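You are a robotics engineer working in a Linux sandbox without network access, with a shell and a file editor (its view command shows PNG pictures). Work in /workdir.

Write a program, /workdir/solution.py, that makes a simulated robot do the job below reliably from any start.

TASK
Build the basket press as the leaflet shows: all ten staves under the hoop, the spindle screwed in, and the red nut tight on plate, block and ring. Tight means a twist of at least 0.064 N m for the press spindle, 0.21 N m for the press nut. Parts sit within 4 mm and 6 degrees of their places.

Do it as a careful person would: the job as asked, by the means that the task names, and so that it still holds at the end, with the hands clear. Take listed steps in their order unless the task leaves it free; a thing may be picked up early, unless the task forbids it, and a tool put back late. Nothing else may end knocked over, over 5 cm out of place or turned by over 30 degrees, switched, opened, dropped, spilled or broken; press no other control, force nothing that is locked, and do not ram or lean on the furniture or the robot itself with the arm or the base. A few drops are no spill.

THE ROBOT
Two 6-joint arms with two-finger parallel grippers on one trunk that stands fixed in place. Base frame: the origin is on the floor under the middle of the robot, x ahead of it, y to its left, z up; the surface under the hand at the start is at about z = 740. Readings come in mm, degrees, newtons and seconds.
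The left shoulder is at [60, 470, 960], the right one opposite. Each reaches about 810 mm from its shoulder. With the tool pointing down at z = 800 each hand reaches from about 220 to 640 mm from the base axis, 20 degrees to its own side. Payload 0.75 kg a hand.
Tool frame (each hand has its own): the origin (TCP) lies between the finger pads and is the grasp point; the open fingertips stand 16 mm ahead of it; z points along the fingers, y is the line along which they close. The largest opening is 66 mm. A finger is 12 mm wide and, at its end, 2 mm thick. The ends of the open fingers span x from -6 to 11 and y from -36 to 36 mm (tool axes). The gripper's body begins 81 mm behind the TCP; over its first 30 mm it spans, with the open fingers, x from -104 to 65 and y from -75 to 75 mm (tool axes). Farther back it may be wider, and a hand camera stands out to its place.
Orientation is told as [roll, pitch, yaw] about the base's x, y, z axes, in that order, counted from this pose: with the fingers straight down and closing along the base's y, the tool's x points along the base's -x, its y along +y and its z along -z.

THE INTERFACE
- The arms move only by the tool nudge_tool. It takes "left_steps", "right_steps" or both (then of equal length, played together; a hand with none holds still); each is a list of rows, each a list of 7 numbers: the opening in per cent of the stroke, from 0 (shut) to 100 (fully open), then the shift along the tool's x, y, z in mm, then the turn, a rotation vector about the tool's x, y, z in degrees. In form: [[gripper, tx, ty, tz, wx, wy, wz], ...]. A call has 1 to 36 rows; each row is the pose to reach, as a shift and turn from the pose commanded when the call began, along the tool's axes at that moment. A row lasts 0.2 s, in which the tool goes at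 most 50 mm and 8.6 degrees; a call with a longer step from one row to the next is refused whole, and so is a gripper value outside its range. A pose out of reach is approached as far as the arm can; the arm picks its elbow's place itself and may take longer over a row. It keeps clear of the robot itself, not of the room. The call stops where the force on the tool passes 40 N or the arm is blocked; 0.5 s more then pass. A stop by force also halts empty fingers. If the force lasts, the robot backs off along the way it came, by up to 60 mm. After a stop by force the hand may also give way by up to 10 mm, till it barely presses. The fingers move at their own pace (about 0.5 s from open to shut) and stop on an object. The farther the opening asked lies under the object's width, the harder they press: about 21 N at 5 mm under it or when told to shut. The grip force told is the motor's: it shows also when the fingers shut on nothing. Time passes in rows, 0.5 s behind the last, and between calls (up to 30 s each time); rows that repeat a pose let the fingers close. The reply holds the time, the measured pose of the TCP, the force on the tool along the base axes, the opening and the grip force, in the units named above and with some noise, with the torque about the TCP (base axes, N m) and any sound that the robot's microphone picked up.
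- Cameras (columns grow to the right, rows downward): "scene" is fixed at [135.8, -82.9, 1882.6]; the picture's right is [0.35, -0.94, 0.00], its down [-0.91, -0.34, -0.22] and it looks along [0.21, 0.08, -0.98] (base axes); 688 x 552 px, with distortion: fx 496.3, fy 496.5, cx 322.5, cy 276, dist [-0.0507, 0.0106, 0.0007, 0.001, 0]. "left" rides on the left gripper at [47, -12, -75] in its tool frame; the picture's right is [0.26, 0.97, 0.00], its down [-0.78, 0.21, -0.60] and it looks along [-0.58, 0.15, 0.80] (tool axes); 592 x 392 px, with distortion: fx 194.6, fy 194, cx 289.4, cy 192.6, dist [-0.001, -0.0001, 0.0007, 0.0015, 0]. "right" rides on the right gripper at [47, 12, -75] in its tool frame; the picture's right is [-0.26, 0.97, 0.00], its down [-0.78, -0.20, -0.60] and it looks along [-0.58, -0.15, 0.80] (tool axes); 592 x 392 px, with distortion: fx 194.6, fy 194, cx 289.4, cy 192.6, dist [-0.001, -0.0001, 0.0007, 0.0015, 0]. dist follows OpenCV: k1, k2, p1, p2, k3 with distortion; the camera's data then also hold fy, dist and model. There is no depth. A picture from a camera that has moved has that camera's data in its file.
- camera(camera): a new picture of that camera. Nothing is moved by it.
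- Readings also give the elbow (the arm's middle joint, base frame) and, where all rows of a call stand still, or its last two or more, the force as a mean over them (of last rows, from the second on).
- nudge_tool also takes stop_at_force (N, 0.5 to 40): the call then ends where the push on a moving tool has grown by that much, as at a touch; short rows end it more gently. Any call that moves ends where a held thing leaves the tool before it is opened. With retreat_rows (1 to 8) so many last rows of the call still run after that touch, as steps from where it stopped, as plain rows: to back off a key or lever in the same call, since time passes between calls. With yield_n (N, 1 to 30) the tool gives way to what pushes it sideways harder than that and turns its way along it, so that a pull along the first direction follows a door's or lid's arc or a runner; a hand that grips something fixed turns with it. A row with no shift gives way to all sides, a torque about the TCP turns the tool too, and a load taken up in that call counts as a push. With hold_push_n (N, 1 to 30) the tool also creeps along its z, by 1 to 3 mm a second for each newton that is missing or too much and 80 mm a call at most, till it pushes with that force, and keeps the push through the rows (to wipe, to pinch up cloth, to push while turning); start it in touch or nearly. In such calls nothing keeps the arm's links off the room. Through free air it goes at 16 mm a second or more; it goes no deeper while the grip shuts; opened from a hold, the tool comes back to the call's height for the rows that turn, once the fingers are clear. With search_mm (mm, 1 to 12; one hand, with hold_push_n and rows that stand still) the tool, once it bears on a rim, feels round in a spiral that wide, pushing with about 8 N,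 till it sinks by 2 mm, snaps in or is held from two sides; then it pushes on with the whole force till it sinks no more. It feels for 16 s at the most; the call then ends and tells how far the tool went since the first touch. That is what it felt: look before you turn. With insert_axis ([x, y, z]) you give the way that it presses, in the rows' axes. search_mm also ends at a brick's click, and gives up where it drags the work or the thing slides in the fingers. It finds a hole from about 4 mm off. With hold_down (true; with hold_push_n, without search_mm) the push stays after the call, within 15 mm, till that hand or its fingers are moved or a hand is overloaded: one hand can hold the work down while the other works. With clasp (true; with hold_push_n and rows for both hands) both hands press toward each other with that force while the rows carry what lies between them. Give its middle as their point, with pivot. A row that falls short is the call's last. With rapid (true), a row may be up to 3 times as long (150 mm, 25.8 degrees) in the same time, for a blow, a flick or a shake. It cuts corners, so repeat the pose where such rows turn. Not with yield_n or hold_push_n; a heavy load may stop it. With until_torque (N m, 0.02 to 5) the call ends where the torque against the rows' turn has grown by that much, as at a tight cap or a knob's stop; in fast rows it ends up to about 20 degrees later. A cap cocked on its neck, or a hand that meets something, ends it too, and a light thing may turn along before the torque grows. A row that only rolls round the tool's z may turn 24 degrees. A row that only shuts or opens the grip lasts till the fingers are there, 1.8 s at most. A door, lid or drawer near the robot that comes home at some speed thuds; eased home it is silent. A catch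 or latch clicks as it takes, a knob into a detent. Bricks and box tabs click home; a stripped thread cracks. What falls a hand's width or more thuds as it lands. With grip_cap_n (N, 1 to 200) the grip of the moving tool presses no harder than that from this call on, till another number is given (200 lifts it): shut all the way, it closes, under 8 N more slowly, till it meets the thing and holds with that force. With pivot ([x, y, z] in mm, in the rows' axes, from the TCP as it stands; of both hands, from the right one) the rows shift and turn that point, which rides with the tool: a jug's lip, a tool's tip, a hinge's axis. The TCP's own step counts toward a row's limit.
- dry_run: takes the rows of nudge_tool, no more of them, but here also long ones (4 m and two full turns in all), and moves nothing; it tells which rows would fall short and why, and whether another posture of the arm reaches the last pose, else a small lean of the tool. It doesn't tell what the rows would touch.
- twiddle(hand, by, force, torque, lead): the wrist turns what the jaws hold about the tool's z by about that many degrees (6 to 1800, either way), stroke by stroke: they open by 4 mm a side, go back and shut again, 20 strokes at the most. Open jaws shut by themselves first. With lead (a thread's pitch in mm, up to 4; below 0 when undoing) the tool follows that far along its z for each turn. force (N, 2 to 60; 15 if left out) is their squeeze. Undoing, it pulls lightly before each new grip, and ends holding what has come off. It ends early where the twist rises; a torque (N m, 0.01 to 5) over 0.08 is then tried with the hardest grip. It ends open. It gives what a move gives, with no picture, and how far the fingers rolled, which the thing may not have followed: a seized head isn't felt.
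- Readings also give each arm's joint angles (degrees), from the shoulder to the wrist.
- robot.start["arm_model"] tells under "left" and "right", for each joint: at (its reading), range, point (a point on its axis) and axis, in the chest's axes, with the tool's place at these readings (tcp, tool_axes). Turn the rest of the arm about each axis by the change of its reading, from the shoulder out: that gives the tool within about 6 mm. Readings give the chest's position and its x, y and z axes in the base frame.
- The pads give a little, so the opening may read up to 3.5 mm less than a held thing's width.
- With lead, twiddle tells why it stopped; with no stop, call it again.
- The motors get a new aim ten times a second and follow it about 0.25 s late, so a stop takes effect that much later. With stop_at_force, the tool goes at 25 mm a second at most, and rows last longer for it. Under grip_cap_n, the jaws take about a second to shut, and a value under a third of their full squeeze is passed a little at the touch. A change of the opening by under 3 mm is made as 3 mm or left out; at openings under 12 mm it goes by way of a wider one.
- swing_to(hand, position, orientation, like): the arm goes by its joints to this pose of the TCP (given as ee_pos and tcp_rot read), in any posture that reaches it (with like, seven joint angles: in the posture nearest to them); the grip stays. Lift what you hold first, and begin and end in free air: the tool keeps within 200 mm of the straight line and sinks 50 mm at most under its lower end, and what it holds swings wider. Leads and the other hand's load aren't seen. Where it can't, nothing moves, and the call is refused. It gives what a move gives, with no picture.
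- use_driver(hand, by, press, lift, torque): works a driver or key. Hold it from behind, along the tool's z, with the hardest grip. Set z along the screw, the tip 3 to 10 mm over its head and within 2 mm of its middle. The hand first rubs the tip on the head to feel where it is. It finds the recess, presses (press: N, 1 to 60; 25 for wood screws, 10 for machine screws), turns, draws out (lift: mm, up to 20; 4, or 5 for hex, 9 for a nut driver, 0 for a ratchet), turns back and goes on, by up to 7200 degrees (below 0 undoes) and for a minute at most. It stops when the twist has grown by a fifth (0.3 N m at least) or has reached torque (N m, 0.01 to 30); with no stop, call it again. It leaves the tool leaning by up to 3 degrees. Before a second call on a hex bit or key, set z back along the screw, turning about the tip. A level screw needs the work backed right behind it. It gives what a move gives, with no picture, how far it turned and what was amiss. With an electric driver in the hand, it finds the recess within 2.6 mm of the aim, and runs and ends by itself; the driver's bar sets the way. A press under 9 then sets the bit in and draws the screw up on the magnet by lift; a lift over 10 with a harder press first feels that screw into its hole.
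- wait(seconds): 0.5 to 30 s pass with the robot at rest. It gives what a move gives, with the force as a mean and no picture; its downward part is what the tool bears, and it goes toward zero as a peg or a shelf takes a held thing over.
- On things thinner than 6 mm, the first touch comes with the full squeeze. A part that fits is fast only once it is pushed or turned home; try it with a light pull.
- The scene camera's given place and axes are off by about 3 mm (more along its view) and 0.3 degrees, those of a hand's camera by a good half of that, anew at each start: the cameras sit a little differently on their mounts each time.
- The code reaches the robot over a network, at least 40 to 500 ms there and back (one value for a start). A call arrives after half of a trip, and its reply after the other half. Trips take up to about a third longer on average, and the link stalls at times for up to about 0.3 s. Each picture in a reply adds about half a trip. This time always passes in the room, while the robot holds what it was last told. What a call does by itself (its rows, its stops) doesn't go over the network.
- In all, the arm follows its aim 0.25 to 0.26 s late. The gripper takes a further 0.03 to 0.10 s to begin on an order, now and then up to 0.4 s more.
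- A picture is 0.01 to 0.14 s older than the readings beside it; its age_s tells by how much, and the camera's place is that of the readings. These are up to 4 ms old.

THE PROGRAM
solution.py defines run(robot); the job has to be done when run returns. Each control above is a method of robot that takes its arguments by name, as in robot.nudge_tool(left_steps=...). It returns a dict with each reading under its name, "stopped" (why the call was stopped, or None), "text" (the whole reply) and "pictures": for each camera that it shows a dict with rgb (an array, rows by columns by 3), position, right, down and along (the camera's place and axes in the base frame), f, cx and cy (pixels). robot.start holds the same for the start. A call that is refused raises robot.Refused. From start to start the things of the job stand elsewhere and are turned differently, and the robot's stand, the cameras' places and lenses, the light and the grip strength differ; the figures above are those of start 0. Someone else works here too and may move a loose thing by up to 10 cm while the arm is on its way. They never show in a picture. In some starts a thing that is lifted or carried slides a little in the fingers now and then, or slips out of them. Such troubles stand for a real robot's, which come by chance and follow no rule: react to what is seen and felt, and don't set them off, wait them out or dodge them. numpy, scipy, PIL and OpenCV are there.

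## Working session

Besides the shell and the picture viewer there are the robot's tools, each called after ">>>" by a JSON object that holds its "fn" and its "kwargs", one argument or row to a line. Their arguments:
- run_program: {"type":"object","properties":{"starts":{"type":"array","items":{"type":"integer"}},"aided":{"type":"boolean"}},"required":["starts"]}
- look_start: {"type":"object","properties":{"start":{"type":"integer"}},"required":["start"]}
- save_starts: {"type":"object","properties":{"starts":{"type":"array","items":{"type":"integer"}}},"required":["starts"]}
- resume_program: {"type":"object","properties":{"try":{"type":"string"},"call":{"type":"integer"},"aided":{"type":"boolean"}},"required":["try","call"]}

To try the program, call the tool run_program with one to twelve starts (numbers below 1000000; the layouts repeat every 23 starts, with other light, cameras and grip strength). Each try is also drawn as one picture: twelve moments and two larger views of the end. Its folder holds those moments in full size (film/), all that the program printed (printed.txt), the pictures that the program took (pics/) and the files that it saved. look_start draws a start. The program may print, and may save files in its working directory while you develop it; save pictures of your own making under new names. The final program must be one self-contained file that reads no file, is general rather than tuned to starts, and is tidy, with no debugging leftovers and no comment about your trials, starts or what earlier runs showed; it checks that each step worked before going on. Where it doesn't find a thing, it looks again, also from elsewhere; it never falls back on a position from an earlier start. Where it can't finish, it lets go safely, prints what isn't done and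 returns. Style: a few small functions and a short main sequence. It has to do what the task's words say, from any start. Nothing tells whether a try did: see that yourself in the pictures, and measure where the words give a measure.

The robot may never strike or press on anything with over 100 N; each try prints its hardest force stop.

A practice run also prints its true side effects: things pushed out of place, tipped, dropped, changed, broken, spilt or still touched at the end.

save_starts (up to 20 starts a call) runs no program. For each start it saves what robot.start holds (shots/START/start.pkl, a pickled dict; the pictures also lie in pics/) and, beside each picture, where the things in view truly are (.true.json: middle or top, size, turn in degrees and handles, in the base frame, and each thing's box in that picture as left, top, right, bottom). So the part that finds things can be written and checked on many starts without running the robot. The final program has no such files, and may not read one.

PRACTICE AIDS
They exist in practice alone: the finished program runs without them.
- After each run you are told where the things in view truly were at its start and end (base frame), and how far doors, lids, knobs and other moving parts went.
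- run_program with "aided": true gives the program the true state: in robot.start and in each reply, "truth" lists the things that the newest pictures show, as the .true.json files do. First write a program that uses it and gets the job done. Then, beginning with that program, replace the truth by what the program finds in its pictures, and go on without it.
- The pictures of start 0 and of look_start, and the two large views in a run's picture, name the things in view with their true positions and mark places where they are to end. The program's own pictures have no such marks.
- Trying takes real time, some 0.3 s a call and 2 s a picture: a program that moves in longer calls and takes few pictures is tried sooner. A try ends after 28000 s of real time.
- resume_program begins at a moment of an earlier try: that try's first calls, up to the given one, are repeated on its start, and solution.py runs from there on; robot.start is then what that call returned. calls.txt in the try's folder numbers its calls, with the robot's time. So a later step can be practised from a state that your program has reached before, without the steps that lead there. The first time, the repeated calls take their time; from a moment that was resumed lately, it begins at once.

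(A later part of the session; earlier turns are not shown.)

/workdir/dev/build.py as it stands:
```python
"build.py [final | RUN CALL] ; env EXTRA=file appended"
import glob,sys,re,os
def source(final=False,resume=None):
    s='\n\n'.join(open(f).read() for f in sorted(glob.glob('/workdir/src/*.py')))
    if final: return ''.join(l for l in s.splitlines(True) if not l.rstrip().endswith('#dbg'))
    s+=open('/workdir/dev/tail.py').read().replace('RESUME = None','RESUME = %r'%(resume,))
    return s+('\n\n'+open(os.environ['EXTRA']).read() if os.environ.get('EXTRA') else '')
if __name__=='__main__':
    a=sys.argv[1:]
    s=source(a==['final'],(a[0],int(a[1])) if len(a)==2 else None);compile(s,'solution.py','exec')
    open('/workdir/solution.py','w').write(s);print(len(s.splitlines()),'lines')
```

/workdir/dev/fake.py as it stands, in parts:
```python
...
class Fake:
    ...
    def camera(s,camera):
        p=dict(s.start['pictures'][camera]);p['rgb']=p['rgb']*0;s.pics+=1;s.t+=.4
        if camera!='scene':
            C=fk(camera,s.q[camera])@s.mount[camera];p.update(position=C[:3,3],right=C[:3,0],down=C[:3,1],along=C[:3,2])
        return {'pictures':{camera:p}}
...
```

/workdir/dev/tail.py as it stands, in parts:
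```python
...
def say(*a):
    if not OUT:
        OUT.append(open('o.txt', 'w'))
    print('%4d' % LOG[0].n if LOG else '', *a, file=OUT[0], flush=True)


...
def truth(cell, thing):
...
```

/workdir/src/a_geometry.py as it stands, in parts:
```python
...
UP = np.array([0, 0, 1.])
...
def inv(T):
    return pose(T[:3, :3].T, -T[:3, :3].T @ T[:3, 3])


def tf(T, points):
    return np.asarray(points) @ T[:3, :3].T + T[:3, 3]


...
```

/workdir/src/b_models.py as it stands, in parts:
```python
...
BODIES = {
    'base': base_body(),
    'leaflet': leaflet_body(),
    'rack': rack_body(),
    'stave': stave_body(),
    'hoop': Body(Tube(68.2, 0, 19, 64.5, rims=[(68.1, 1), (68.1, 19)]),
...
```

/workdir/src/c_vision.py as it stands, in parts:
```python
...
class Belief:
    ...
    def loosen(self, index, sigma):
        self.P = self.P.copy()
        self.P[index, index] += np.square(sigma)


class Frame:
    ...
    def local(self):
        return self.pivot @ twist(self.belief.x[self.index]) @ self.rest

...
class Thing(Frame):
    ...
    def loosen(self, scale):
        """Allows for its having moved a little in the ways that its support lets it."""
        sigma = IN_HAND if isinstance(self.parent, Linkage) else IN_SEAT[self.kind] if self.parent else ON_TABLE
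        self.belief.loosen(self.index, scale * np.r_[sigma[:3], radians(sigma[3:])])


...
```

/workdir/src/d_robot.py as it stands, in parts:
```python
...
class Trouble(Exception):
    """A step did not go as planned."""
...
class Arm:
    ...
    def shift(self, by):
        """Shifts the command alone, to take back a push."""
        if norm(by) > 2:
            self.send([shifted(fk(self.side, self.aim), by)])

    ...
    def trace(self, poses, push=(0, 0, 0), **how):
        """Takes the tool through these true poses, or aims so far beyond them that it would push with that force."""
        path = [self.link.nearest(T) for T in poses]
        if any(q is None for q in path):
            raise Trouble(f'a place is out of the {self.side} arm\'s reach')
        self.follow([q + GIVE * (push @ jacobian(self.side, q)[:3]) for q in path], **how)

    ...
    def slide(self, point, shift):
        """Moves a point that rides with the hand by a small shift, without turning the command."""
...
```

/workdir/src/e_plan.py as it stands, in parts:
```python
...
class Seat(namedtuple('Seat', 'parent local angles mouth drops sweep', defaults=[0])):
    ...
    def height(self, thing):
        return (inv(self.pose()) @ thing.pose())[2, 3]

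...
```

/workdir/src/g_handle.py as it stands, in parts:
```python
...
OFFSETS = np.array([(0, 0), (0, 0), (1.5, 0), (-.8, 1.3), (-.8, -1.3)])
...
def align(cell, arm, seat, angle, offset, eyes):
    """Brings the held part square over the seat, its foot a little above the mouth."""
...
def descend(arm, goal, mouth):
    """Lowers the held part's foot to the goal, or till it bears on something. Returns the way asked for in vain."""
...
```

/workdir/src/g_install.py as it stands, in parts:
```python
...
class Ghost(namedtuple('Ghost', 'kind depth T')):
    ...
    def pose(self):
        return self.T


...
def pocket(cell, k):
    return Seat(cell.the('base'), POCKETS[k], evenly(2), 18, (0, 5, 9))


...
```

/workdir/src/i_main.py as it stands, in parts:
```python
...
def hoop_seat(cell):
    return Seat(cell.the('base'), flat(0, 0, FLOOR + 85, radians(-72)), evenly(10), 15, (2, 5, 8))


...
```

```bash
cd /workdir && grep -E "stroke -|stroke 0|PEEK|REPLY|TROUBLE|entry|push" runs/065_start134/o.txt | cut -c1-170 | tail -60
```

```text
 639   stroke 0.89  12.8 [-4.   2.  -0.2] [0.1, -0.24, 0.07] TRUE [545.  35. 847.] yaw -103 tilt 0 (mine [-2.4  1.2 -0. ])
 643   stroke 0.61  12.6 [-3.1  2.3 -0.5] [0.02, -0.21, 0.03] TRUE [545.  35. 847.] yaw 154 tilt 0 (mine [-2.4  1.2 -0.6])
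 647   stroke 0.33  12.8 [-2.5  1.2  0.7] [0.01, -0.2, 0.06] TRUE [545.  35. 846.] yaw 56 tilt 0 (mine [-2.4  1.2 -0.2])
 651   stroke 0.05  12.8 [-3.7  1.9  1.4] [-0.05, -0.12, 0.05] TRUE [545.  35. 845.] yaw -46 tilt 0 (mine [-2.4  1.2  0.3])
 656   REPLY nudge_tool stopped in row 8 (left hand): the torque grew by the amount asked; the commanded pose is now the measured one []
 656   stroke -0.08 FELT 13.0 [ 2.3 -1.9 -2.8] [-0.14, -0.12, -0.1] TRUE [545.  35. 845.] yaw -94 tilt 0 (mine [-2.4  1.2  0.2])
 660   stroke -0.36  12.6 [-3.3  1.1  0.6] [0.0, -0.21, 0.05] TRUE [545.  35. 845.] yaw -105 tilt 0 (mine [-2.4  1.2  0.2])
 664   stroke -0.64  30.0 [-4.6  2.8 -0.1] [0.0, -0.1, 0.03] TRUE [545.  35. 845.] yaw -105 tilt 0 (mine [-2.4  1.2  0.2])
 669 PEEK screwing the spindle in left [545.0, 35.0, 845.0] -105.0
 721 PEEK the plate left [545.0, 35.0, 845.0] -105.0
 767 PEEK the block left [545.0, 35.0, 845.0] -105.0
 783   REPLY nudge_tool stopped in row 10 (right hand): the held thing left the tool; the commanded pose is now the measured one ['heard: thud']
 783 TROUBLE the ring slipped from the fingers t=1510 cpu=32
 837   REPLY nudge_tool stopped in row 9 (right hand): the held thing left the tool; the commanded pose is now the measured one []
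 837 TROUBLE the ring slipped from the fingers t=1639 cpu=49
 913 PEEK the ring left [545.0, 35.0, 845.0] -105.0
 952 PEEK starting the nut left [545.0, 35.0, 845.0] -88.0
 957   entry 214 height 10.6 TRUE [545.  35. 926.] yaw 41 tilt 0 (mine [-2.1  1.1 -0.3])
 957 PEEK wing TRUE [545.  35. 845.] yaw -88 tilt 0 (mine [-2.6  1.2  0.2])
 962   entry 248 height 9.8 TRUE [545.  35. 925.] yaw -105 tilt 0 (mine [-2.2  1.1 -0.1])
 962 PEEK wing TRUE [545.  35. 845.] yaw -88 tilt 0 (mine [-2.6  1.2  0.2])
 967   entry 247 height 9.0 TRUE [545.  35. 924.] yaw 74 tilt 0 (mine [-2.1  1.   0.1])
 967 PEEK wing TRUE [545.  35. 845.] yaw -88 tilt 0 (mine [-2.6  1.2  0.2])
 972   entry 247 height 8.1 TRUE [545.  35. 923.] yaw -106 tilt 0 (mine [-2.   1.   0.2])
 972 PEEK wing TRUE [545.  35. 845.] yaw -88 tilt 0 (mine [-2.6  1.2  0.2])
 977   entry 246 height 7.3 TRUE [545.  35. 922.] yaw 73 tilt 0 (mine [-2.1  0.9  0.4])
 977 PEEK wing TRUE [545.  35. 845.] yaw -88 tilt 0 (mine [-2.5  1.1  0.2])
 982   entry 247 height 6.4 TRUE [545.  35. 921.] yaw -107 tilt 0 (mine [-2.1  1.   0.6])
 982 PEEK wing TRUE [545.  35. 845.] yaw -88 tilt 0 (mine [-2.5  1.1  0.2])
 987   entry 248 height 5.5 TRUE [545.  35. 920.] yaw 74 tilt 0 (mine [-2.1  0.9  0.6])
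 987 PEEK wing TRUE [545.  35. 845.] yaw -88 tilt 0 (mine [-2.5  1.1  0.2])
 992   entry 247 height 4.6 TRUE [545.  35. 920.] yaw -107 tilt 0 (mine [-2.1  0.9 -0.3])
 992 PEEK wing TRUE [545.  35. 845.] yaw -88 tilt 0 (mine [-2.5  1.1  0.2])
 997   entry 247 height 3.6 TRUE [545.  35. 919.] yaw 74 tilt 0 (mine [-2.   0.9 -0.3])
 997 PEEK wing TRUE [545.  35. 845.] yaw -88 tilt 0 (mine [-2.5  1.   0.2])
1002   entry 247 height 2.8 TRUE [545.  35. 918.] yaw -107 tilt 0 (mine [-2.1  0.9 -0.1])
1002 PEEK wing TRUE [545.  35. 845.] yaw -88 tilt 0 (mine [-2.5  1.   0.2])
1025   entry 247 height 1.7 TRUE [545.  35. 917.] yaw 73 tilt 0 (mine [-2.   0.7 -0.2])
1025 PEEK wing TRUE [545.  35. 845.] yaw -88 tilt 0 (mine [-2.4  1.   0.2])
1048   entry 248 height 0.8 TRUE [545.  35. 916.] yaw -106 tilt 0 (mine [-2.   0.8 -0.1])
1048 PEEK wing TRUE [545.  35. 845.] yaw -88 tilt 0 (mine [-2.4  1.   0.2])
1072   entry 250 height -0.2 TRUE [545.  35. 915.] yaw 77 tilt 0 (mine [-1.9  0.8 -0.1])
1072 PEEK wing TRUE [545.  35. 845.] yaw -88 tilt 0 (mine [-2.4  1.   0.2])
1078   push 4 at 223 -2.4 net 0.0 [-5.8  2.3  1.9] TRUE [545.  35. 915.] yaw 68 tilt 0 (mine [-1.9  0.8 -0.1])
1079   push 5 at 223 8.4 net 3.1 [ 1.1 -8.4 -0.4] TRUE [545.  35. 915.] yaw 68 tilt 0 (mine [-1.9  0.8 -0.1])
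1080   push 6 at 221 7.1 net 3.1 [ 1.9 -7.1  0.7] TRUE [545.  35. 915.] yaw 66 tilt 0 (mine [-1.9  0.8 -0.1])
1081   push 7 at 219 10.2 net 5.1 [  1.9 -10.3  -0.6] TRUE [545.  35. 915.] yaw 64 tilt 0 (mine [-1.9  0.8 -0.1])
1082   push 8 at 215 10.2 net 5.5 [  3.7 -10.7   0.1] TRUE [545.  35. 915.] yaw 60 tilt 0 (mine [-1.9  0.8 -0.1])
1083   push 9 at 212 12.6 net 8.2 [  3.  -13.3   0.6] TRUE [545.  35. 915.] yaw 57 tilt 0 (mine [-1.9  0.8 -0.1])
1084   push 10 at 206 10.9 net 8.2 [  3.2 -12.3   0. ] TRUE [545.  35. 915.] yaw 51 tilt 0 (mine [-1.9  0.8 -0.1])
1085   push 10 at 199 11.8 net 8.9 [  3.7 -14.4  -0.2] TRUE [545.  35. 915.] yaw 44 tilt 0 (mine [-1.9  0.8 -0.1])
1086   push 11 at 199 15.4 net 12.5 [  5.1 -19.   -1.8] TRUE [545.  35. 915.] yaw 44 tilt 0 (mine [-1.9  0.8 -0.1])
1088   entry 215 height -0.4 TRUE [545.  35. 915.] yaw 42 tilt 0 (mine [-2.1  0.6 -0.3])
1088 PEEK wing TRUE [545.  35. 845.] yaw -88 tilt 0 (mine [-2.4  0.9  0.2])
1089 PEEK tightening the nut left [545.0, 35.0, 845.0] -88.0
1094 PEEK the last look left [545.0, 35.0, 845.0] -88.0
```

```bash
cd /workdir && cat src/g_install.py; awk '$1>=913 && $1<=953' runs/065_start134/o.txt | cut -c1-230
```

```text
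# ---------------------------------------------------------------- getting a part to its seat

class Ghost(namedtuple('Ghost', 'kind depth T')):
    """A part as it would stand somewhere."""

    def pose(self):
        return self.T


Work = namedtuple('Work', 'thing seat')


def pocket(cell, k):
    return Seat(cell.the('base'), POCKETS[k], evenly(2), 18, (0, 5, 9))


def table_spots(cell, kind):
    spots = [flat(x, y, TABLE) for y in (0, 70, -70, 140, -140, 250, -250) for x in (360, 300, 420)]
    return [Seat(None, T, evenly(24), 0, (1,)) for T in spots
            if all(t.body.distance(tf(inv(t.pose()) @ T, BODIES[kind].cloud), 30) > 25 for t in cell.standing())]


def stopovers(cell, kind):
    """Free places where a part can stand for a while."""
    if kind == 'spindle':
        return [Seat(cell.the('holder'), flat(0, 0, 6), evenly(24), 34, (0, 8))]
    if kind == 'stave':
        seats = [Seat(cell.the('rack'), S, evenly(2), 18, (0, 5, 9)) for S in SLOTS]
        seats += [pocket(cell, k) for k in range(5 if len(cell.fitted) < 5 else 10)]
        staves = [t for t in cell.standing() if t.kind == kind]
        return [seat for seat in seats if not any(
            seat.under(t) or t.body.distance(tf(inv(t.pose()) @ seat.pose(), t.body.cloud), 2) <= 1 for t in staves)]
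    return table_spots(cell, kind)


def on_its_head(thing):
    return thing.kind in OVERTURNED_GRIPS and thing.pose()[2, 2] < -.9


def usable_grips(cell, things, arms):
    """The grips worth trying on these things; those that have just failed cost more."""
    kind = things[0].kind
    grips = OVERTURNED_GRIPS[kind] if on_its_head(things[0]) else GRIPS[kind]
    if not all(thing.upright() for thing in things):
        grips = [g for g in grips + FALLEN_GRIPS.get(kind, []) if choose(cell, things, None, [g], arms).arm]
    return [g._replace(cost=g.cost + 6 * sum(g.tool is failed.tool for failed in cell.failed_grips)) for g in grips]


def spindle_move(cell, spindle, grips, seat, plan):
    """Passes the spindle to the other hand if that one is better placed, or stands a fallen one up in its holder."""
    ideal, holder = choose(cell, [], seat, GRIPS['spindle'], cell.arms), stopovers(cell, 'spindle')[0]
    if ideal.cost < plan.cost - (2.5 if spindle.upright() and ideal.arm is not plan.arm else 10):
        low = PASSING_GRIPS if spindle.upright() else [grip for grip in grips if grip.tool[2, 3] < 75]
        if (first := choose(cell, [spindle], OFFER, low, [cell.other(ideal.arm)])).cost < max(plan.cost - 10, 8):
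            return first, OFFER
        if not spindle.upright() and (first := choose(cell, [spindle], holder, grips, cell.arms)).cost < plan.cost - 10:
            return first, holder
    return plan, seat


def next_move(cell, things, seat):
    """A plan for one of the things, and where it ends: on the seat or, if that is too awkward, half way."""
    kind, arms = things[0].kind, [arm for arm in cell.arms if not arm.held]
    grips = usable_grips(cell, things, arms)
    if on_its_head(things[0]):
        return min(((choose(cell, things, end, grips, arms), end) for end in SIDEWAYS), key=lambda move: move[0].cost)
    plan, end = choose(cell, things, seat, grips, arms), seat
    if not grips or kind == 'spindle' and len(arms) < 2:
        return plan, end
    if kind == 'spindle':
        return spindle_move(cell, things[0], grips, seat, plan)
    least = plan.cost - 10
    if plan.cost > 12 and choose(cell, [], seat, GRIPS[kind], cell.arms).cost < least:
        for stop in islice(stopovers(cell, kind), 12):
            second = choose(cell, [Ghost(kind, stop.mouth, stop.pose())], seat, GRIPS[kind], cell.arms)
            first = choose(cell, things, stop, grips, arms) if second.cost < least else second
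            if max(first.cost, second.cost) < least:
                plan, end, least = first, stop, max(first.cost, second.cost) - 2
    return plan, end


def first_move(cell, things, seat):
    """As next_move, but a fallen part that is hard to get at is first pushed into the open."""
    plan, end = next_move(cell, things, seat)
    for _ in range(3):
        if plan.cost < 30 or not any(shove(cell, thing, seat) for thing in things):
            break
        plan, end = next_move(cell, things, seat)
    return plan, end


def plan_move(cell, things, seat):
    """The next move toward the seat; a part that has gone astray comes first if it can be got at."""
    astray = [t for t in things if t.parent in (None, cell.the('base'))]
    groups = (astray, 0), ([t for t in things if t not in astray], 25)
    moves = [(*first_move(cell, group, seat), wait) for group, wait in groups if group]
    moves = [move for move in moves if move[0].arm]
    if not moves:
        cell.work = Work((astray or things)[0], seat)
        if cell.work.thing.parent is None and cell.work.thing.kind in FALLEN_GRIPS:
            lose(cell.work.thing)                 # it may have been seen wrongly
        raise Trouble(f'neither hand can bring the {things[0].kind} to its place')
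    return min(moves, key=lambda move: move[0].cost + move[2])[:2]


def install(cell, kind, seat):
    """Brings a part of that kind onto the seat, unless one stands there."""
    things = [t for t in cell.every(kind) if t not in cell.fitted]
    for _ in range(5):
        for thing in (t for t in things if t.parent is seat.parent and seat.under(t)):
            cell.fitted.append(thing)
            cell.work, cell.failed_grips = None, []
            return
        plan, end = plan_move(cell, things, seat)
        say('plan', kind, describe(plan), 'to', 'seat' if end is seat else end.pose()[:3, 3], now(cell))  #dbg
        (thing, tool), arm = plan.take.choice, plan.arm
        things, cell.work, unsure = [thing], Work(thing, end), kind == 'spindle' or not thing.upright()
        cell.failed_grips.append(plan.grip)
        pick(cell, arm, plan.grip, thing, tool)
        if isinstance(end, Offer):
            travel(cell, arm, arm.link.solve(plan.give.poses[0]))
        else:
            if unsure:
                show(cell, arm)
            place(cell, arm, end, plan.give.choice)
        cell.failed_grips.pop()
    raise Trouble(f'the {kind} is not in its place')
 913 PEEK the ring left [545.0, 35.0, 845.0] -105.0
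 913 STEP ['starting the nut'] t=1818 cpu=90
 913 plan nut L2/w30/t30/z24/d0 to seat t=1818 cpu=92
 917   approach left [ 0.  0. 50.]
 919     fit base 18 0.53* 0.53 0.55 l919:0.57/101
 919     fit nut 1 0.74* l919:0.78/79
 921     fit nut 1 0.69* 0.83* l921:0.89/72
 929   gripped 28.1 miss [-0.3 -0.4  0.7] [ 1.  -0.7  2. ]
 930   leave left [ 0.  0. 36.]
 932     fit nut 1 0.81* l932:0.87/62
 932   in hand [-0.8  0.1  0.5 -0.1 -1.   0.4] TRUE [375.  56. 787.] yaw 19 tilt 3 (mine [-1.3 -1.6 -0.6])
 932   approach left [ 0.  0. 12.]
 934     fit base 16 0.65* 0.66 l934:0.67/293
 934     fit nut 1 0.87* l934:0.94/62
 939     fit base 16 0.63* 0.70 l938:0.68/303 r939:0.74/231
 939     fit nut 1 0.84* l938:0.90/62
 939     fit nut 1 0.21* r939:0.29/14
 939   align [-0.8  0.2 -2.2  0.4  0.2  0.2] TRUE [543.  37. 934.] yaw 65 tilt 1 (mine [-1.1 -0.4 -0.1])
 943   down [ 0.9 -1.4  7.1] 1.5 [ 2.5 -3.2  0.3]
 944   down [ 0.8 -1.6  0.5] 0.0 [ 5.2 -5.   0. ]
 946   pulled [-0.5  0.2  0.5] [  4.7  -6.8 -13.6] TRUE [545.  35. 926.] yaw 41 tilt 0 (mine [-2.8 -0.4 -0.8])
 948   leave left [-11.   28.3  57.5]
 951     fit base 16 0.71* 0.73 l950:0.72/333 r951:0.76/224
 951     guess nut 0.49* 0.73*
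 951   placed [ 0.   0.  -1.9  0.   0.  -1. ] TRUE [545.  35. 926.] yaw 41 tilt 0 (mine [-2.4  1.3 -0.2])
 952 PEEK starting the nut left [545.0, 35.0, 845.0] -88.0
 952 STEP ['tightening the nut'] t=1888 cpu=103
 952 crank left [-41.9  40. ] t=1888 cpu=106
```

```bash
cd /workdir && cat src/g_handle.py; sed -n 197,235p src/e_plan.py
```

```text
# ---------------------------------------------------------------- picking and placing

RIM = circle_points(12, 0, 6)
OFFER = Offer(None, flat(380, 0, 840), {radians(a): 0 for a in (-90, -75, 75, 90)}, 0, (0,))
SIDEWAYS = [Offer(None, pose(rot(0, a), (360, 0, 920)), {pi / 2: 0, -pi / 2: 0}, 0, (0,)) for a in (pi / 2, -pi / 2)]
OFFSETS = np.array([(0, 0), (0, 0), (1.5, 0), (-.8, 1.3), (-.8, -1.3)])


def shows(views, things):
    """How many pieces of the things' edges lie in these pictures."""
    return sum(len(view.edgelets(things)[0]) for view in views) if things else 0


def sight(cell, eyes, anchor, without=None):
    """New pictures, fitted to the anchor and its parts, and to all else if little of that shows.

    Returns them and the share of the edges found.
    """
    views, loose = [cell.view(eye) for eye in eyes], [eye.link for eye in eyes]
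    kit = [t for t in cell.kit(anchor) if t is not without] if anchor else []
    others, count = [t for t in cell.landmarks() if t not in kit and t is not without], shows(views, kit)
    if count < 60 + 40 * (kit[:1] != [cell.the('base')]) and shows(views, others) > 30:
        refit(views, others, loose)
    if not kit or anchor.kind == 'base' and count < 25:
        return views, 1
    return views, refit(views, kit, loose + [anchor] * (anchor.kind != 'base'))


def watch(cell, arm, eyes, anchor=None):
    """Finds out anew how the held part lies in the fingers and over the anchor."""
    thing, (views, share) = arm.held, sight(cell, eyes, anchor)
    if share < SEEN:
        raise Trouble(f'the place for the {thing.kind} is not where it was')
    shiny = thing.kind == 'spindle'               # the near camera cannot tell the distance of shiny steel
    first, second = (views[1:], []) if shiny else (views[:1], views[1:])
    thing.loosen(.3 * shiny)
    if first and refit(first, [thing], [thing]) < SEEN and shows(first, [thing]) >= 25 * shiny:
        hanging = inv(thing.pivot) @ thing.local()
        swings = [thing.pivot @ pose(rot(1, radians(a))) @ hanging for a in (0, 20, -20, 40, -40)]
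        if guess(first, thing, [(T, np.multiply(IN_HAND, 7), arm.link, thing.pivot) for T in swings]) < SEEN - .1:
            raise Trouble(f'the {thing.kind} has shifted in the fingers')
    if second:
        thing.loosen(1)
        refit(second, [thing], [])


def turned(A, B):
    return norm(rotvec(A[:3, :3].T @ B[:3, :3]))


def reach_for(cell, arm, thing, tool, opening):
    """Sets the open fingers at the pose tool in the thing's frame, looking on the way that it is still there."""
    if not cell.other(arm).held:
        park(cell, cell.other(arm))
    leave(cell, arm)
    arm.grip(opening)
    back, space = approach(cell, arm, thing.pose() @ tool, 45), Space(cell, arm)
    postures = {length: arm.link.solve(shifted(thing.pose() @ tool, length * back)) for length in range(8, 45, 4)}
    back *= next((length for length, q in postures.items() if q is not None and space.gap(q, opening) > 6.5), 45)
    for look in range(3):
        if sight(cell, [arm], thing.parent if isinstance(thing.parent, Thing) else thing)[1] < SEEN:
            raise Trouble(f'the {thing.kind} is not where it was')
        if not look or turned(arm.link.pose(), thing.pose() @ tool) > radians(2.5) and look < 2:
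            arm.line(shifted(thing.pose() @ tool, back))
        else:
            break
    for share in (1, .5, 0):
        arm.settle(np.zeros(3), (thing.pose() @ tool)[:3, 3] + share * back, 1.3 if share else .8)


def close_on(arm, grip, name):
    arm.grip(0)
    if abs(arm.width - grip.width + 1) > 3.5:
        raise Trouble(f'the fingers missed the {name}')


def pick(cell, arm, grip, thing, tool):
    """Takes the thing from where it stands, or from the other hand, with the tool at that pose in its frame."""
    other, support, doubt = cell.other(arm), thing.parent, 1 if thing.upright() else 3
    reach_for(cell, arm, thing, tool, grip.spread)
    miss = inv(arm.link.pose()) @ thing.pose() @ tool
    close_on(arm, grip, thing.kind)
    say('  gripped', arm.width, 'miss', miss[:3, 3], np.degrees(rotvec(miss[:3, :3])))  #dbg
    squared = twist([miss[0, 3], 0, miss[2, 3], 0, rotvec(miss[:3, :3])[1], 0])
    thing.put(squared @ inv(grip.tool), np.multiply(IN_HAND, doubt), arm.link, PADS)
    arm.held, thing.grip = thing, grip
    if other.held:
        other.held = None
        other.grip(grip.spread + 10)
        park(cell, other)
    elif support and support.kind != 'base':
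        support.loosen(.3)
    arm.settle(np.zeros(3), arm.link.pose()[:3, 3] + (thing.depth + 10) * UP, 3)
    thing.depth = 0
    leave(cell, arm)
    refit([cell.view(arm)], [thing], [thing])
    say('  in hand', err(thing.local() @ grip.tool, np.eye(4)), truth(cell, thing))  #dbg


def align(cell, arm, seat, angle, offset, eyes):
    """Brings the held part square over the seat, its foot a little above the mouth."""
    thing = arm.held
    swivels = thing.kind == 'spindle'             # a touch at its foot turns it in the fingers
    for look in range(5):
        if not look or turned(thing.pose(), seat.pose(0, angle)) > radians(2) and look < 3:
            arm.line(seat.pose(seat.mouth + 7 + 6 * swivels, angle) @ inv(thing.local()))
        watch(cell, arm, eyes, seat.parent)
        if swivels and seat.sweep and turned(thing.local(), inv(thing.grip.tool)) > radians(8):
            raise Trouble('the spindle has turned in the fingers')
        goal = tf(seat.pose(seat.mouth + 5), (*offset, 0))
        miss = norm((goal - thing.pose()[:3, 3]) * [1, 1, .3])
        say('  align', err(thing.pose(), seat.pose(seat.mouth + 5, angle)), truth(cell, thing))  #dbg
        arm.settle(thing.local()[:3, 3], goal)
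        if miss < 2.5 and (look > 1 or turned(thing.pose(), seat.pose(0, angle)) < radians(2)):
            return


def descend(arm, goal, mouth):
    """Lowers the held part's foot to the goal, or till it bears on something. Returns the way asked for in vain."""
    foot, owed, sunk = arm.held.local()[:3, 3], 0., 0.
    at = tf(arm.link.pose(), foot)
    while owed < (9 if sunk < 2 else 20) and at[2] > goal[2] + .5 and arm.force[2] < 20:
        across = (goal - at)[:2] * (at[2] > mouth + 1 + min(owed, 2))
        step = min(at[2] - goal[2] + 1, 1 if norm(across) > 1.2 else 5 if at[2] > mouth - 12 else 12)
        arm.slide(at, np.r_[across, -step])
        before, at = at, tf(arm.link.pose(), foot)
        sunk = before[2] - at[2]
        owed = max(owed * (sunk < max(.6 * step, 2)) + step - sunk, 0)
        say('  down', at - goal, '%.1f' % owed, arm.force)  #dbg
    return owed


def wiggle(arm, seat, angle, drop):
    """Rocks a part that sticks on its way in. Returns the way asked for in vain, downward."""
    thing, height = arm.held, seat.height(arm.held)
    aim = max(height - 10, drop - 2)
    poses = [seat.pose(aim, angle + radians(a)) for a in (0, 1.5, 3, 1, -1, -3, -1, 1, 2, 0, 0)]
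    if thing.kind == 'hoop' and height > seat.mouth - 4:      # circling catches the staves that lean outward
        poses = [shifted(poses[0], by) for by in circle_points(4, 0, 16)] + poses[-2:]
    arm.trace([T @ inv(thing.local()) for T in poses])
    say('  wiggled', err(arm.held.pose(), seat.pose(0, angle)), arm.force, truth(arm.cell, thing))  #dbg
    return max(seat.height(thing) - aim, 0)


def push_in(cell, arm, seat, angle, drop, offset, eyes):
    """Works the held part down for as long as it goes. Returns whether it is far enough in to be let go."""
    thing = arm.held
    for _ in range(8):
        owed = descend(arm, tf(seat.pose(drop), (*offset, -2 * (drop == 0))), seat.pose(seat.mouth)[2, 3])
        height = seat.height(thing)
        if height > drop + 4:
            owed = wiggle(arm, seat, angle, drop)
        if not drop + 4 < seat.height(thing) < height - 5:
            break
    arm.link.loosen(3)
    watch(cell, arm, eyes, seat.parent)
    height = seat.height(thing)
    say('  height %.1f owed %.1f' % (height, owed), truth(cell, thing))  #dbg
    arm.shift(.7 * owed * UP)
    return height < max(drop + 3.5, min(seat.mouth - (5.5 if any(offset) else 8), drop + 25))


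def start_thread(cell, arm, seat, angle, drop, offset, eyes):
    """Turns the held part into its thread. Returns whether it then holds against a pull."""
    hand = inv(arm.held.local())
    with suppress(Trouble):                       # a thread may take with a jolt that stops the arm
        descend(arm, tf(seat.pose(drop), (*offset, -2)), seat.pose(seat.mouth)[2, 3])
    arm.trace([seat.pose(-5, angle + seat.sweep * share / 4) @ hand for share in (1, 2, 3, *range(4, -5, -1))])
    at, asked = arm.link.pose()[:3, 3], 0
    for pull in (22, 12):
        arm.slide(at, pull * UP)
        asked, risen = asked + pull, arm.link.pose()[2, 3] - at[2]
        say('  pulled', arm.link.pose()[:3, 3] - at, arm.force, truth(arm.cell, arm.held))  #dbg
        if risen > 12:
            break
        if arm.force[2] < -7:
            arm.shift(.7 * (risen - asked) * UP)
            return True
    return False


def lower(cell, arm, seat, angle, drop, eyes):
    """Lets the held part down into the seat, trying beside the first place if it won't go in."""
    thing = arm.held
    for offset in OFFSETS * (2 if thing.kind == 'hoop' else 1):
        align(cell, arm, seat, angle, offset, eyes)
        if (start_thread if seat.sweep else push_in)(cell, arm, seat, angle, drop, offset, eyes):
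            return
        arm.slide(thing.pose()[:3, 3], max(seat.mouth + 7 - seat.height(thing), 0) * UP)
        thing.loosen(1)
    raise Trouble(f'the {thing.kind} does not go into its place')


def confirm(cell, thing, seat, angle, eyes):
    """Makes sure in new pictures that the thing is down on the seat."""
    there, play = seat.local @ flat(0, 0, 0, angle), IN_SEAT[thing.kind] if seat.parent else ON_TABLE
    sigma = np.add(play, (0, 0, 0, 1.5 * (thing.kind == 'stave'), 0, 10 * (thing.kind == 'nut')))
    thing.put(there, sigma, seat.parent)
    views = sight(cell, eyes, seat.parent, thing)[0]
    share = guess(views, thing, [(there, sigma + (0, 0, z, 0, 0, 0), seat.parent) for z in (0, 6)], 1)
    share = share if share > SEEN else refit(views, [thing], [thing])
    say('  placed', err(thing.pose(), seat.pose(0, angle)), truth(cell, thing))  #dbg
    if share < SEEN or not seat.under(thing):
        raise Trouble(f'the {thing.kind} is not in its place')
    thing.put(shifted(thing.local(), (there - thing.local())[2, 3] * UP), play, seat.parent)


def best_end(cell, arm, seat, tool=None):
    """The best way to bring the held part to the seat, as it lies in the fingers now or with the tool as given."""
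    grip = arm.held.grip._replace(tool=inv(arm.held.local()) if tool is None else tool)
    return roomiest(Space(cell, arm, loaded=False), grip, rated(arm, gives(seat, grip)), np.inf)


def show(cell, arm):
    """Holds the part out in the open for the other hand's camera, which sees how it leans."""
    end = best_end(cell, arm, OFFER._replace(angles=evenly(24)))
    if end.poses:
        travel(cell, arm, arm.link.solve(end.poses[0]))
        arm.held.loosen(2)
        watch(cell, arm, [arm] + post(cell, cell.other(arm), [arm.held]))
        say('  shown', err(arm.held.local() @ arm.held.grip.tool, np.eye(4)), truth(cell, arm.held))  #dbg
        park(cell, cell.other(arm))


def place(cell, arm, seat, planned=None):
    """Puts the held part on the seat, lets go, and checks that it stands there."""
    thing, other, eyes = arm.held, cell.other(arm), [arm]
    planned = best_end(cell, arm, seat).choice or planned
    if planned is None:
        raise Trouble(f'no room to put the {thing.kind} down')
    angle, drop = planned

    def tool(height, turn=0.):
        return seat.pose(height, angle - turn) @ inv(thing.local())

    approach(cell, arm, tool(seat.mouth + HOVER), 12)
    views = sight(cell, eyes, seat.parent)[0]
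    if refit(views, [thing], [thing] * (thing.kind != 'spindle')) < SEEN - .1 and thing.kind == 'spindle':
        raise Trouble('the spindle has shifted in the fingers')
    if thing.kind != 'stave' or not views[0].in_sight(tf(seat.pose(seat.mouth), RIM), views[0].eye(), []).all():
        arm.line(tool(seat.mouth + HOVER))
        stages = (drop, 0), (drop, -seat.sweep), (drop, seat.sweep), (drop + 50, seat.sweep)
        postures = [arm.link.solve(tool(*stage)) for stage in stages]
        eyes += post(cell, other, [thing, seat.parent or thing], [arm.q] + [q for q in postures if q is not None])
    lower(cell, arm, seat, angle, drop, eyes)
    if thing.kind == 'hoop':
        arm.settle(thing.local()[:3, 3], seat.pose(seat.height(thing))[:3, 3])
    arm.grip(thing.grip.spread)
    arm.held, thing.depth = None, seat.mouth
    thing.put(seat.local @ flat(0, 0, 0, angle - seat.sweep), IN_SEAT[thing.kind], seat.parent)
    leave(cell, arm)
    for neighbour in cell.fitted:
        neighbour.loosen(1 if thing.kind == 'hoop' else .3)
    confirm(cell, thing, seat, angle - seat.sweep, eyes)
class Seat(namedtuple('Seat', 'parent local angles mouth drops sweep', defaults=[0])):
    """A place for a part, at local on parent or on the table, that takes it at any of the angles (at their cost).

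    The part meets it from the height mouth on, may be let go at one of the heights drops,
    and, if it is to be screwed, is turned back by sweep and then on as far the other way.
    """

    def pose(self, height=0., angle=0.):
        return (self.parent.pose() if self.parent else np.eye(4)) @ self.local @ flat(0, 0, height, angle)

    def height(self, thing):
        return (inv(self.pose()) @ thing.pose())[2, 3]

    def under(self, thing):
        """Whether the thing is down on this seat."""
        return norm((inv(self.pose()) @ thing.pose())[:3, 3] * (.6, .6, 1)) < 4.5 and thing.upright()


class Offer(Seat):
    """A place in the air where one hand holds a part out for the other."""


End = namedtuple('End', 'cost choice poses')
Plan = namedtuple('Plan', 'cost arm grip take give')
CLEAR_RAY = rot(1, radians(-13)) @ UP      # where a hand camera looks past its fingers
HOVER = 14.                       # how high over the mouth a part arrives


def strain(q):
    """How awkward a posture is: elbow or wrist nearly straight, a joint near its stop, or the forearm twisted."""
    if q is None or (q < JOINT_LOW).any() or (q > JOINT_HIGH).any():
        return np.inf
    near = np.maximum(radians(20) - np.minimum(q - JOINT_LOW, JOINT_HIGH - q), 0)
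    return (near ** 3).sum() / radians(8) ** 3 + (q[3] / radians(70)) ** 2


def cramp(gap):
    return np.inf if gap < 1.2 else (max(0, 7 - gap) / 2) ** 2
```

```bash
cd /workdir && grep -n "sweep" src/*.py | cut -c1-170; grep -n "def gives" -A16 src/e_plan.py; grep -n "def rated" -A12 src/e_plan.py; grep -n "def roomiest" -A26 src/e_plan.py
```

```text
src/e_plan.py:197:class Seat(namedtuple('Seat', 'parent local angles mouth drops sweep', defaults=[0])):
src/e_plan.py:201:    and, if it is to be screwed, is turned back by sweep and then on as far the other way.
src/e_plan.py:251:        swept = [(drop, angle - share * seat.sweep) for share in (-1, -.5, .5, 1) if seat.sweep]
src/g_handle.py:108:        if swivels and seat.sweep and turned(thing.local(), inv(thing.grip.tool)) > radians(8):
src/g_handle.py:168:    arm.trace([seat.pose(-5, angle + seat.sweep * share / 4) @ hand for share in (1, 2, 3, *range(4, -5, -1))])
src/g_handle.py:187:        if (start_thread if seat.sweep else push_in)(cell, arm, seat, angle, drop, offset, eyes):
src/g_handle.py:242:        stages = (drop, 0), (drop, -seat.sweep), (drop, seat.sweep), (drop + 50, seat.sweep)
src/g_handle.py:250:    thing.put(seat.local @ flat(0, 0, 0, angle - seat.sweep), IN_SEAT[thing.kind], seat.parent)
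src/g_handle.py:254:    confirm(cell, thing, seat, angle - seat.sweep, eyes)
src/h_screw.py:14:def axle_seat(cell, height, mouth=0, drops=(0,), sweep=0):
src/h_screw.py:15:    return Seat(cell.the('base'), flat(0, 0, FLOOR + height), evenly(72 if sweep else 24), mouth, drops, radians(sweep))
248:def gives(seat, grip):
249-    T = seat.pose()
250-    for (angle, cost), drop in product(seat.angles.items(), seat.drops):
251-        swept = [(drop, angle - share * seat.sweep) for share in (-1, -.5, .5, 1) if seat.sweep]
252-        poses = [T @ flat(0, 0, *stage) @ grip.tool for stage in [(drop, angle), (seat.mouth + HOVER, angle), *swept]]
253-        yield End(cost + (drop - seat.drops[0]) / 5, (angle, drop), poses)
254-
255-
256-def rated(arm, ends):
257-    """The ends within reach, with their strain added, the easiest first."""
258-    bias = inv(arm.link.pose(REST[arm.side])) @ fk(arm.side, REST[arm.side])
259-    ends = [e._replace(cost=e.cost + max(strain(ik(arm.side, T @ bias)) for T in e.poses)) for e in ends]
260-    return sorted((e for e in ends if e.cost < np.inf), key=lambda e: e.cost)
261-
262-
263-def roomiest(space, grip, ends, limit):
264-    """Of rated ends the best once the gaps count too; its cost is infinite if none stays under limit."""
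256:def rated(arm, ends):
257-    """The ends within reach, with their strain added, the easiest first."""
258-    bias = inv(arm.link.pose(REST[arm.side])) @ fk(arm.side, REST[arm.side])
259-    ends = [e._replace(cost=e.cost + max(strain(ik(arm.side, T @ bias)) for T in e.poses)) for e in ends]
260-    return sorted((e for e in ends if e.cost < np.inf), key=lambda e: e.cost)
261-
262-
263-def roomiest(space, grip, ends, limit):
264-    """Of rated ends the best once the gaps count too; its cost is infinite if none stays under limit."""
265-    best = End(np.inf, None, [])
266-    for end in ends:
267-        if end.cost >= min(limit, best.cost):
268-            break
263:def roomiest(space, grip, ends, limit):
264-    """Of rated ends the best once the gaps count too; its cost is infinite if none stays under limit."""
265-    best = End(np.inf, None, [])
266-    for end in ends:
267-        if end.cost >= min(limit, best.cost):
268-            break
269-        postures = [space.arm.link.solve(T) for T in end.poses]
270-        if all(q is not None for q in postures):
271-            cost = end.cost + cramp(min(space.gap(q, grip.spread) for q in postures))
272-            if cost < min(limit, best.cost) and space.way_out(end.poses[0], grip.spread) is not None:
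273-                best = end._replace(cost=cost)
274-    return best
275-
276-
277-def choose(cell, things, seat, grips, arms):
278-    """The best plan to take one of the things and put it on the seat. Either may be left out."""
279-    free, options = [End(0, None, [])], []
280-    for arm, grip in product(arms, grips):
281-        giving = rated(arm, gives(seat, grip)) if seat else free
282-        taking = giving and (rated(arm, takes(things, grip)) if things else free)
283-        if taking:
284-            options.append(Plan(grip.cost + taking[0].cost + giving[0].cost, arm, grip, taking, giving))
285-    best, spaces = Plan(60., None, None, None, None), {}
286-    for arm in arms:
287-        parked = other_at_rest(cell, arm)
288-        spaces[arm] = (Space(cell, arm, None if cell.other(arm).held else parked, loaded=False),
289-                       Space(cell, arm, parked, things, loaded=False))
```

```bash
cd /workdir && export OMP_NUM_THREADS=1 OPENBLAS_NUM_THREADS=1 && cat > dev/x_nut.py <<'EOF'
def peek(cell, tag):
    for cam in ('left', 'right', 'scene'):
        cell.robot.camera(camera=cam)
        f = [t for t in cell.robot.truth if t['name'] == 'press spindle']
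        n = [t for t in cell.robot.truth if t['name'] == 'press nut']
        if f:
            return say('PEEK', tag, f[0]['centre'][2], f[0]['yaw'], 'nut', *[(t['centre'][2], t['yaw'], t['tilt']) for t in n])
    say('PEEK', tag, 'unseen')


def old_way(cell):
    return int(cell.robot.start['left_ee_pos'][0] * 10) % 3 == 0


def start_thread(cell, arm, seat, angle, drop, offset, eyes):
    hand, nut = inv(arm.held.local()), arm.held.kind == 'nut'
    nut and peek(cell, 'aligned')
    with suppress(Trouble):
        descend(arm, tf(seat.pose(drop), (*offset, -2)), seat.pose(seat.mouth)[2, 3])
    nut and peek(cell, 'down')
    if nut and old_way(cell):
        arm.trace([seat.pose(-5, angle + seat.sweep * share / 4) @ hand for share in (1, 2, 3, 4)])
        peek(cell, 'back')
    arm.trace([seat.pose(-5, angle + seat.sweep * share / 4) @ hand for share in (*(() if nut else (1, 2, 3)), *range(4 - nut, -5, -1))])
    nut and peek(cell, 'on')
    at, asked = arm.link.pose()[:3, 3], 0
    for pull in (22, 12):
        arm.slide(at, pull * UP)
        asked, risen = asked + pull, arm.link.pose()[2, 3] - at[2]
        say('  pulled', arm.link.pose()[:3, 3] - at, arm.force, truth(arm.cell, arm.held))  #dbg
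        nut and peek(cell, 'pulled')
        if risen > 12:
            break
        if arm.force[2] < -7:
            arm.shift(.7 * (risen - asked) * UP)
            nut and peek(cell, 'eased')
            return True
    return False


def lower(cell, arm, seat, angle, drop, eyes):
    thing = arm.held
    for offset in OFFSETS * (2 if thing.kind == 'hoop' else 1):
        align(cell, arm, seat, angle + seat.sweep * (thing.kind == 'nut' and not old_way(cell)), offset, eyes)
        if (start_thread if seat.sweep else push_in)(cell, arm, seat, angle, drop, offset, eyes):
            return
        arm.slide(thing.pose()[:3, 3], max(seat.mouth + 7 - seat.height(thing), 0) * UP)
        thing.loosen(1)
    raise Trouble(f'the {thing.kind} does not go into its place')


def fence(cell):
    say('PEEK mode', 'OLD' if old_way(cell) else 'NEW')
    cell.fences += [(BODIES['stave'], pocket(cell, j).pose()) for j in range(10)] + [(BODIES['hoop'], hoop_seat(cell).pose())]


STEPS = {
    'finding the parts': find_parts,
    'fence': fence,
    'starting the spindle': STEPS['starting the spindle'],
    'screwing the spindle in': STEPS['screwing the spindle in'],
    'starting the nut': STEPS['starting the nut'],
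    'peek': lambda cell: peek(cell, 'end'),
}
EOF
EXTRA=dev/x_nut.py python3 dev/build.py
```

```text
2681 lines
```

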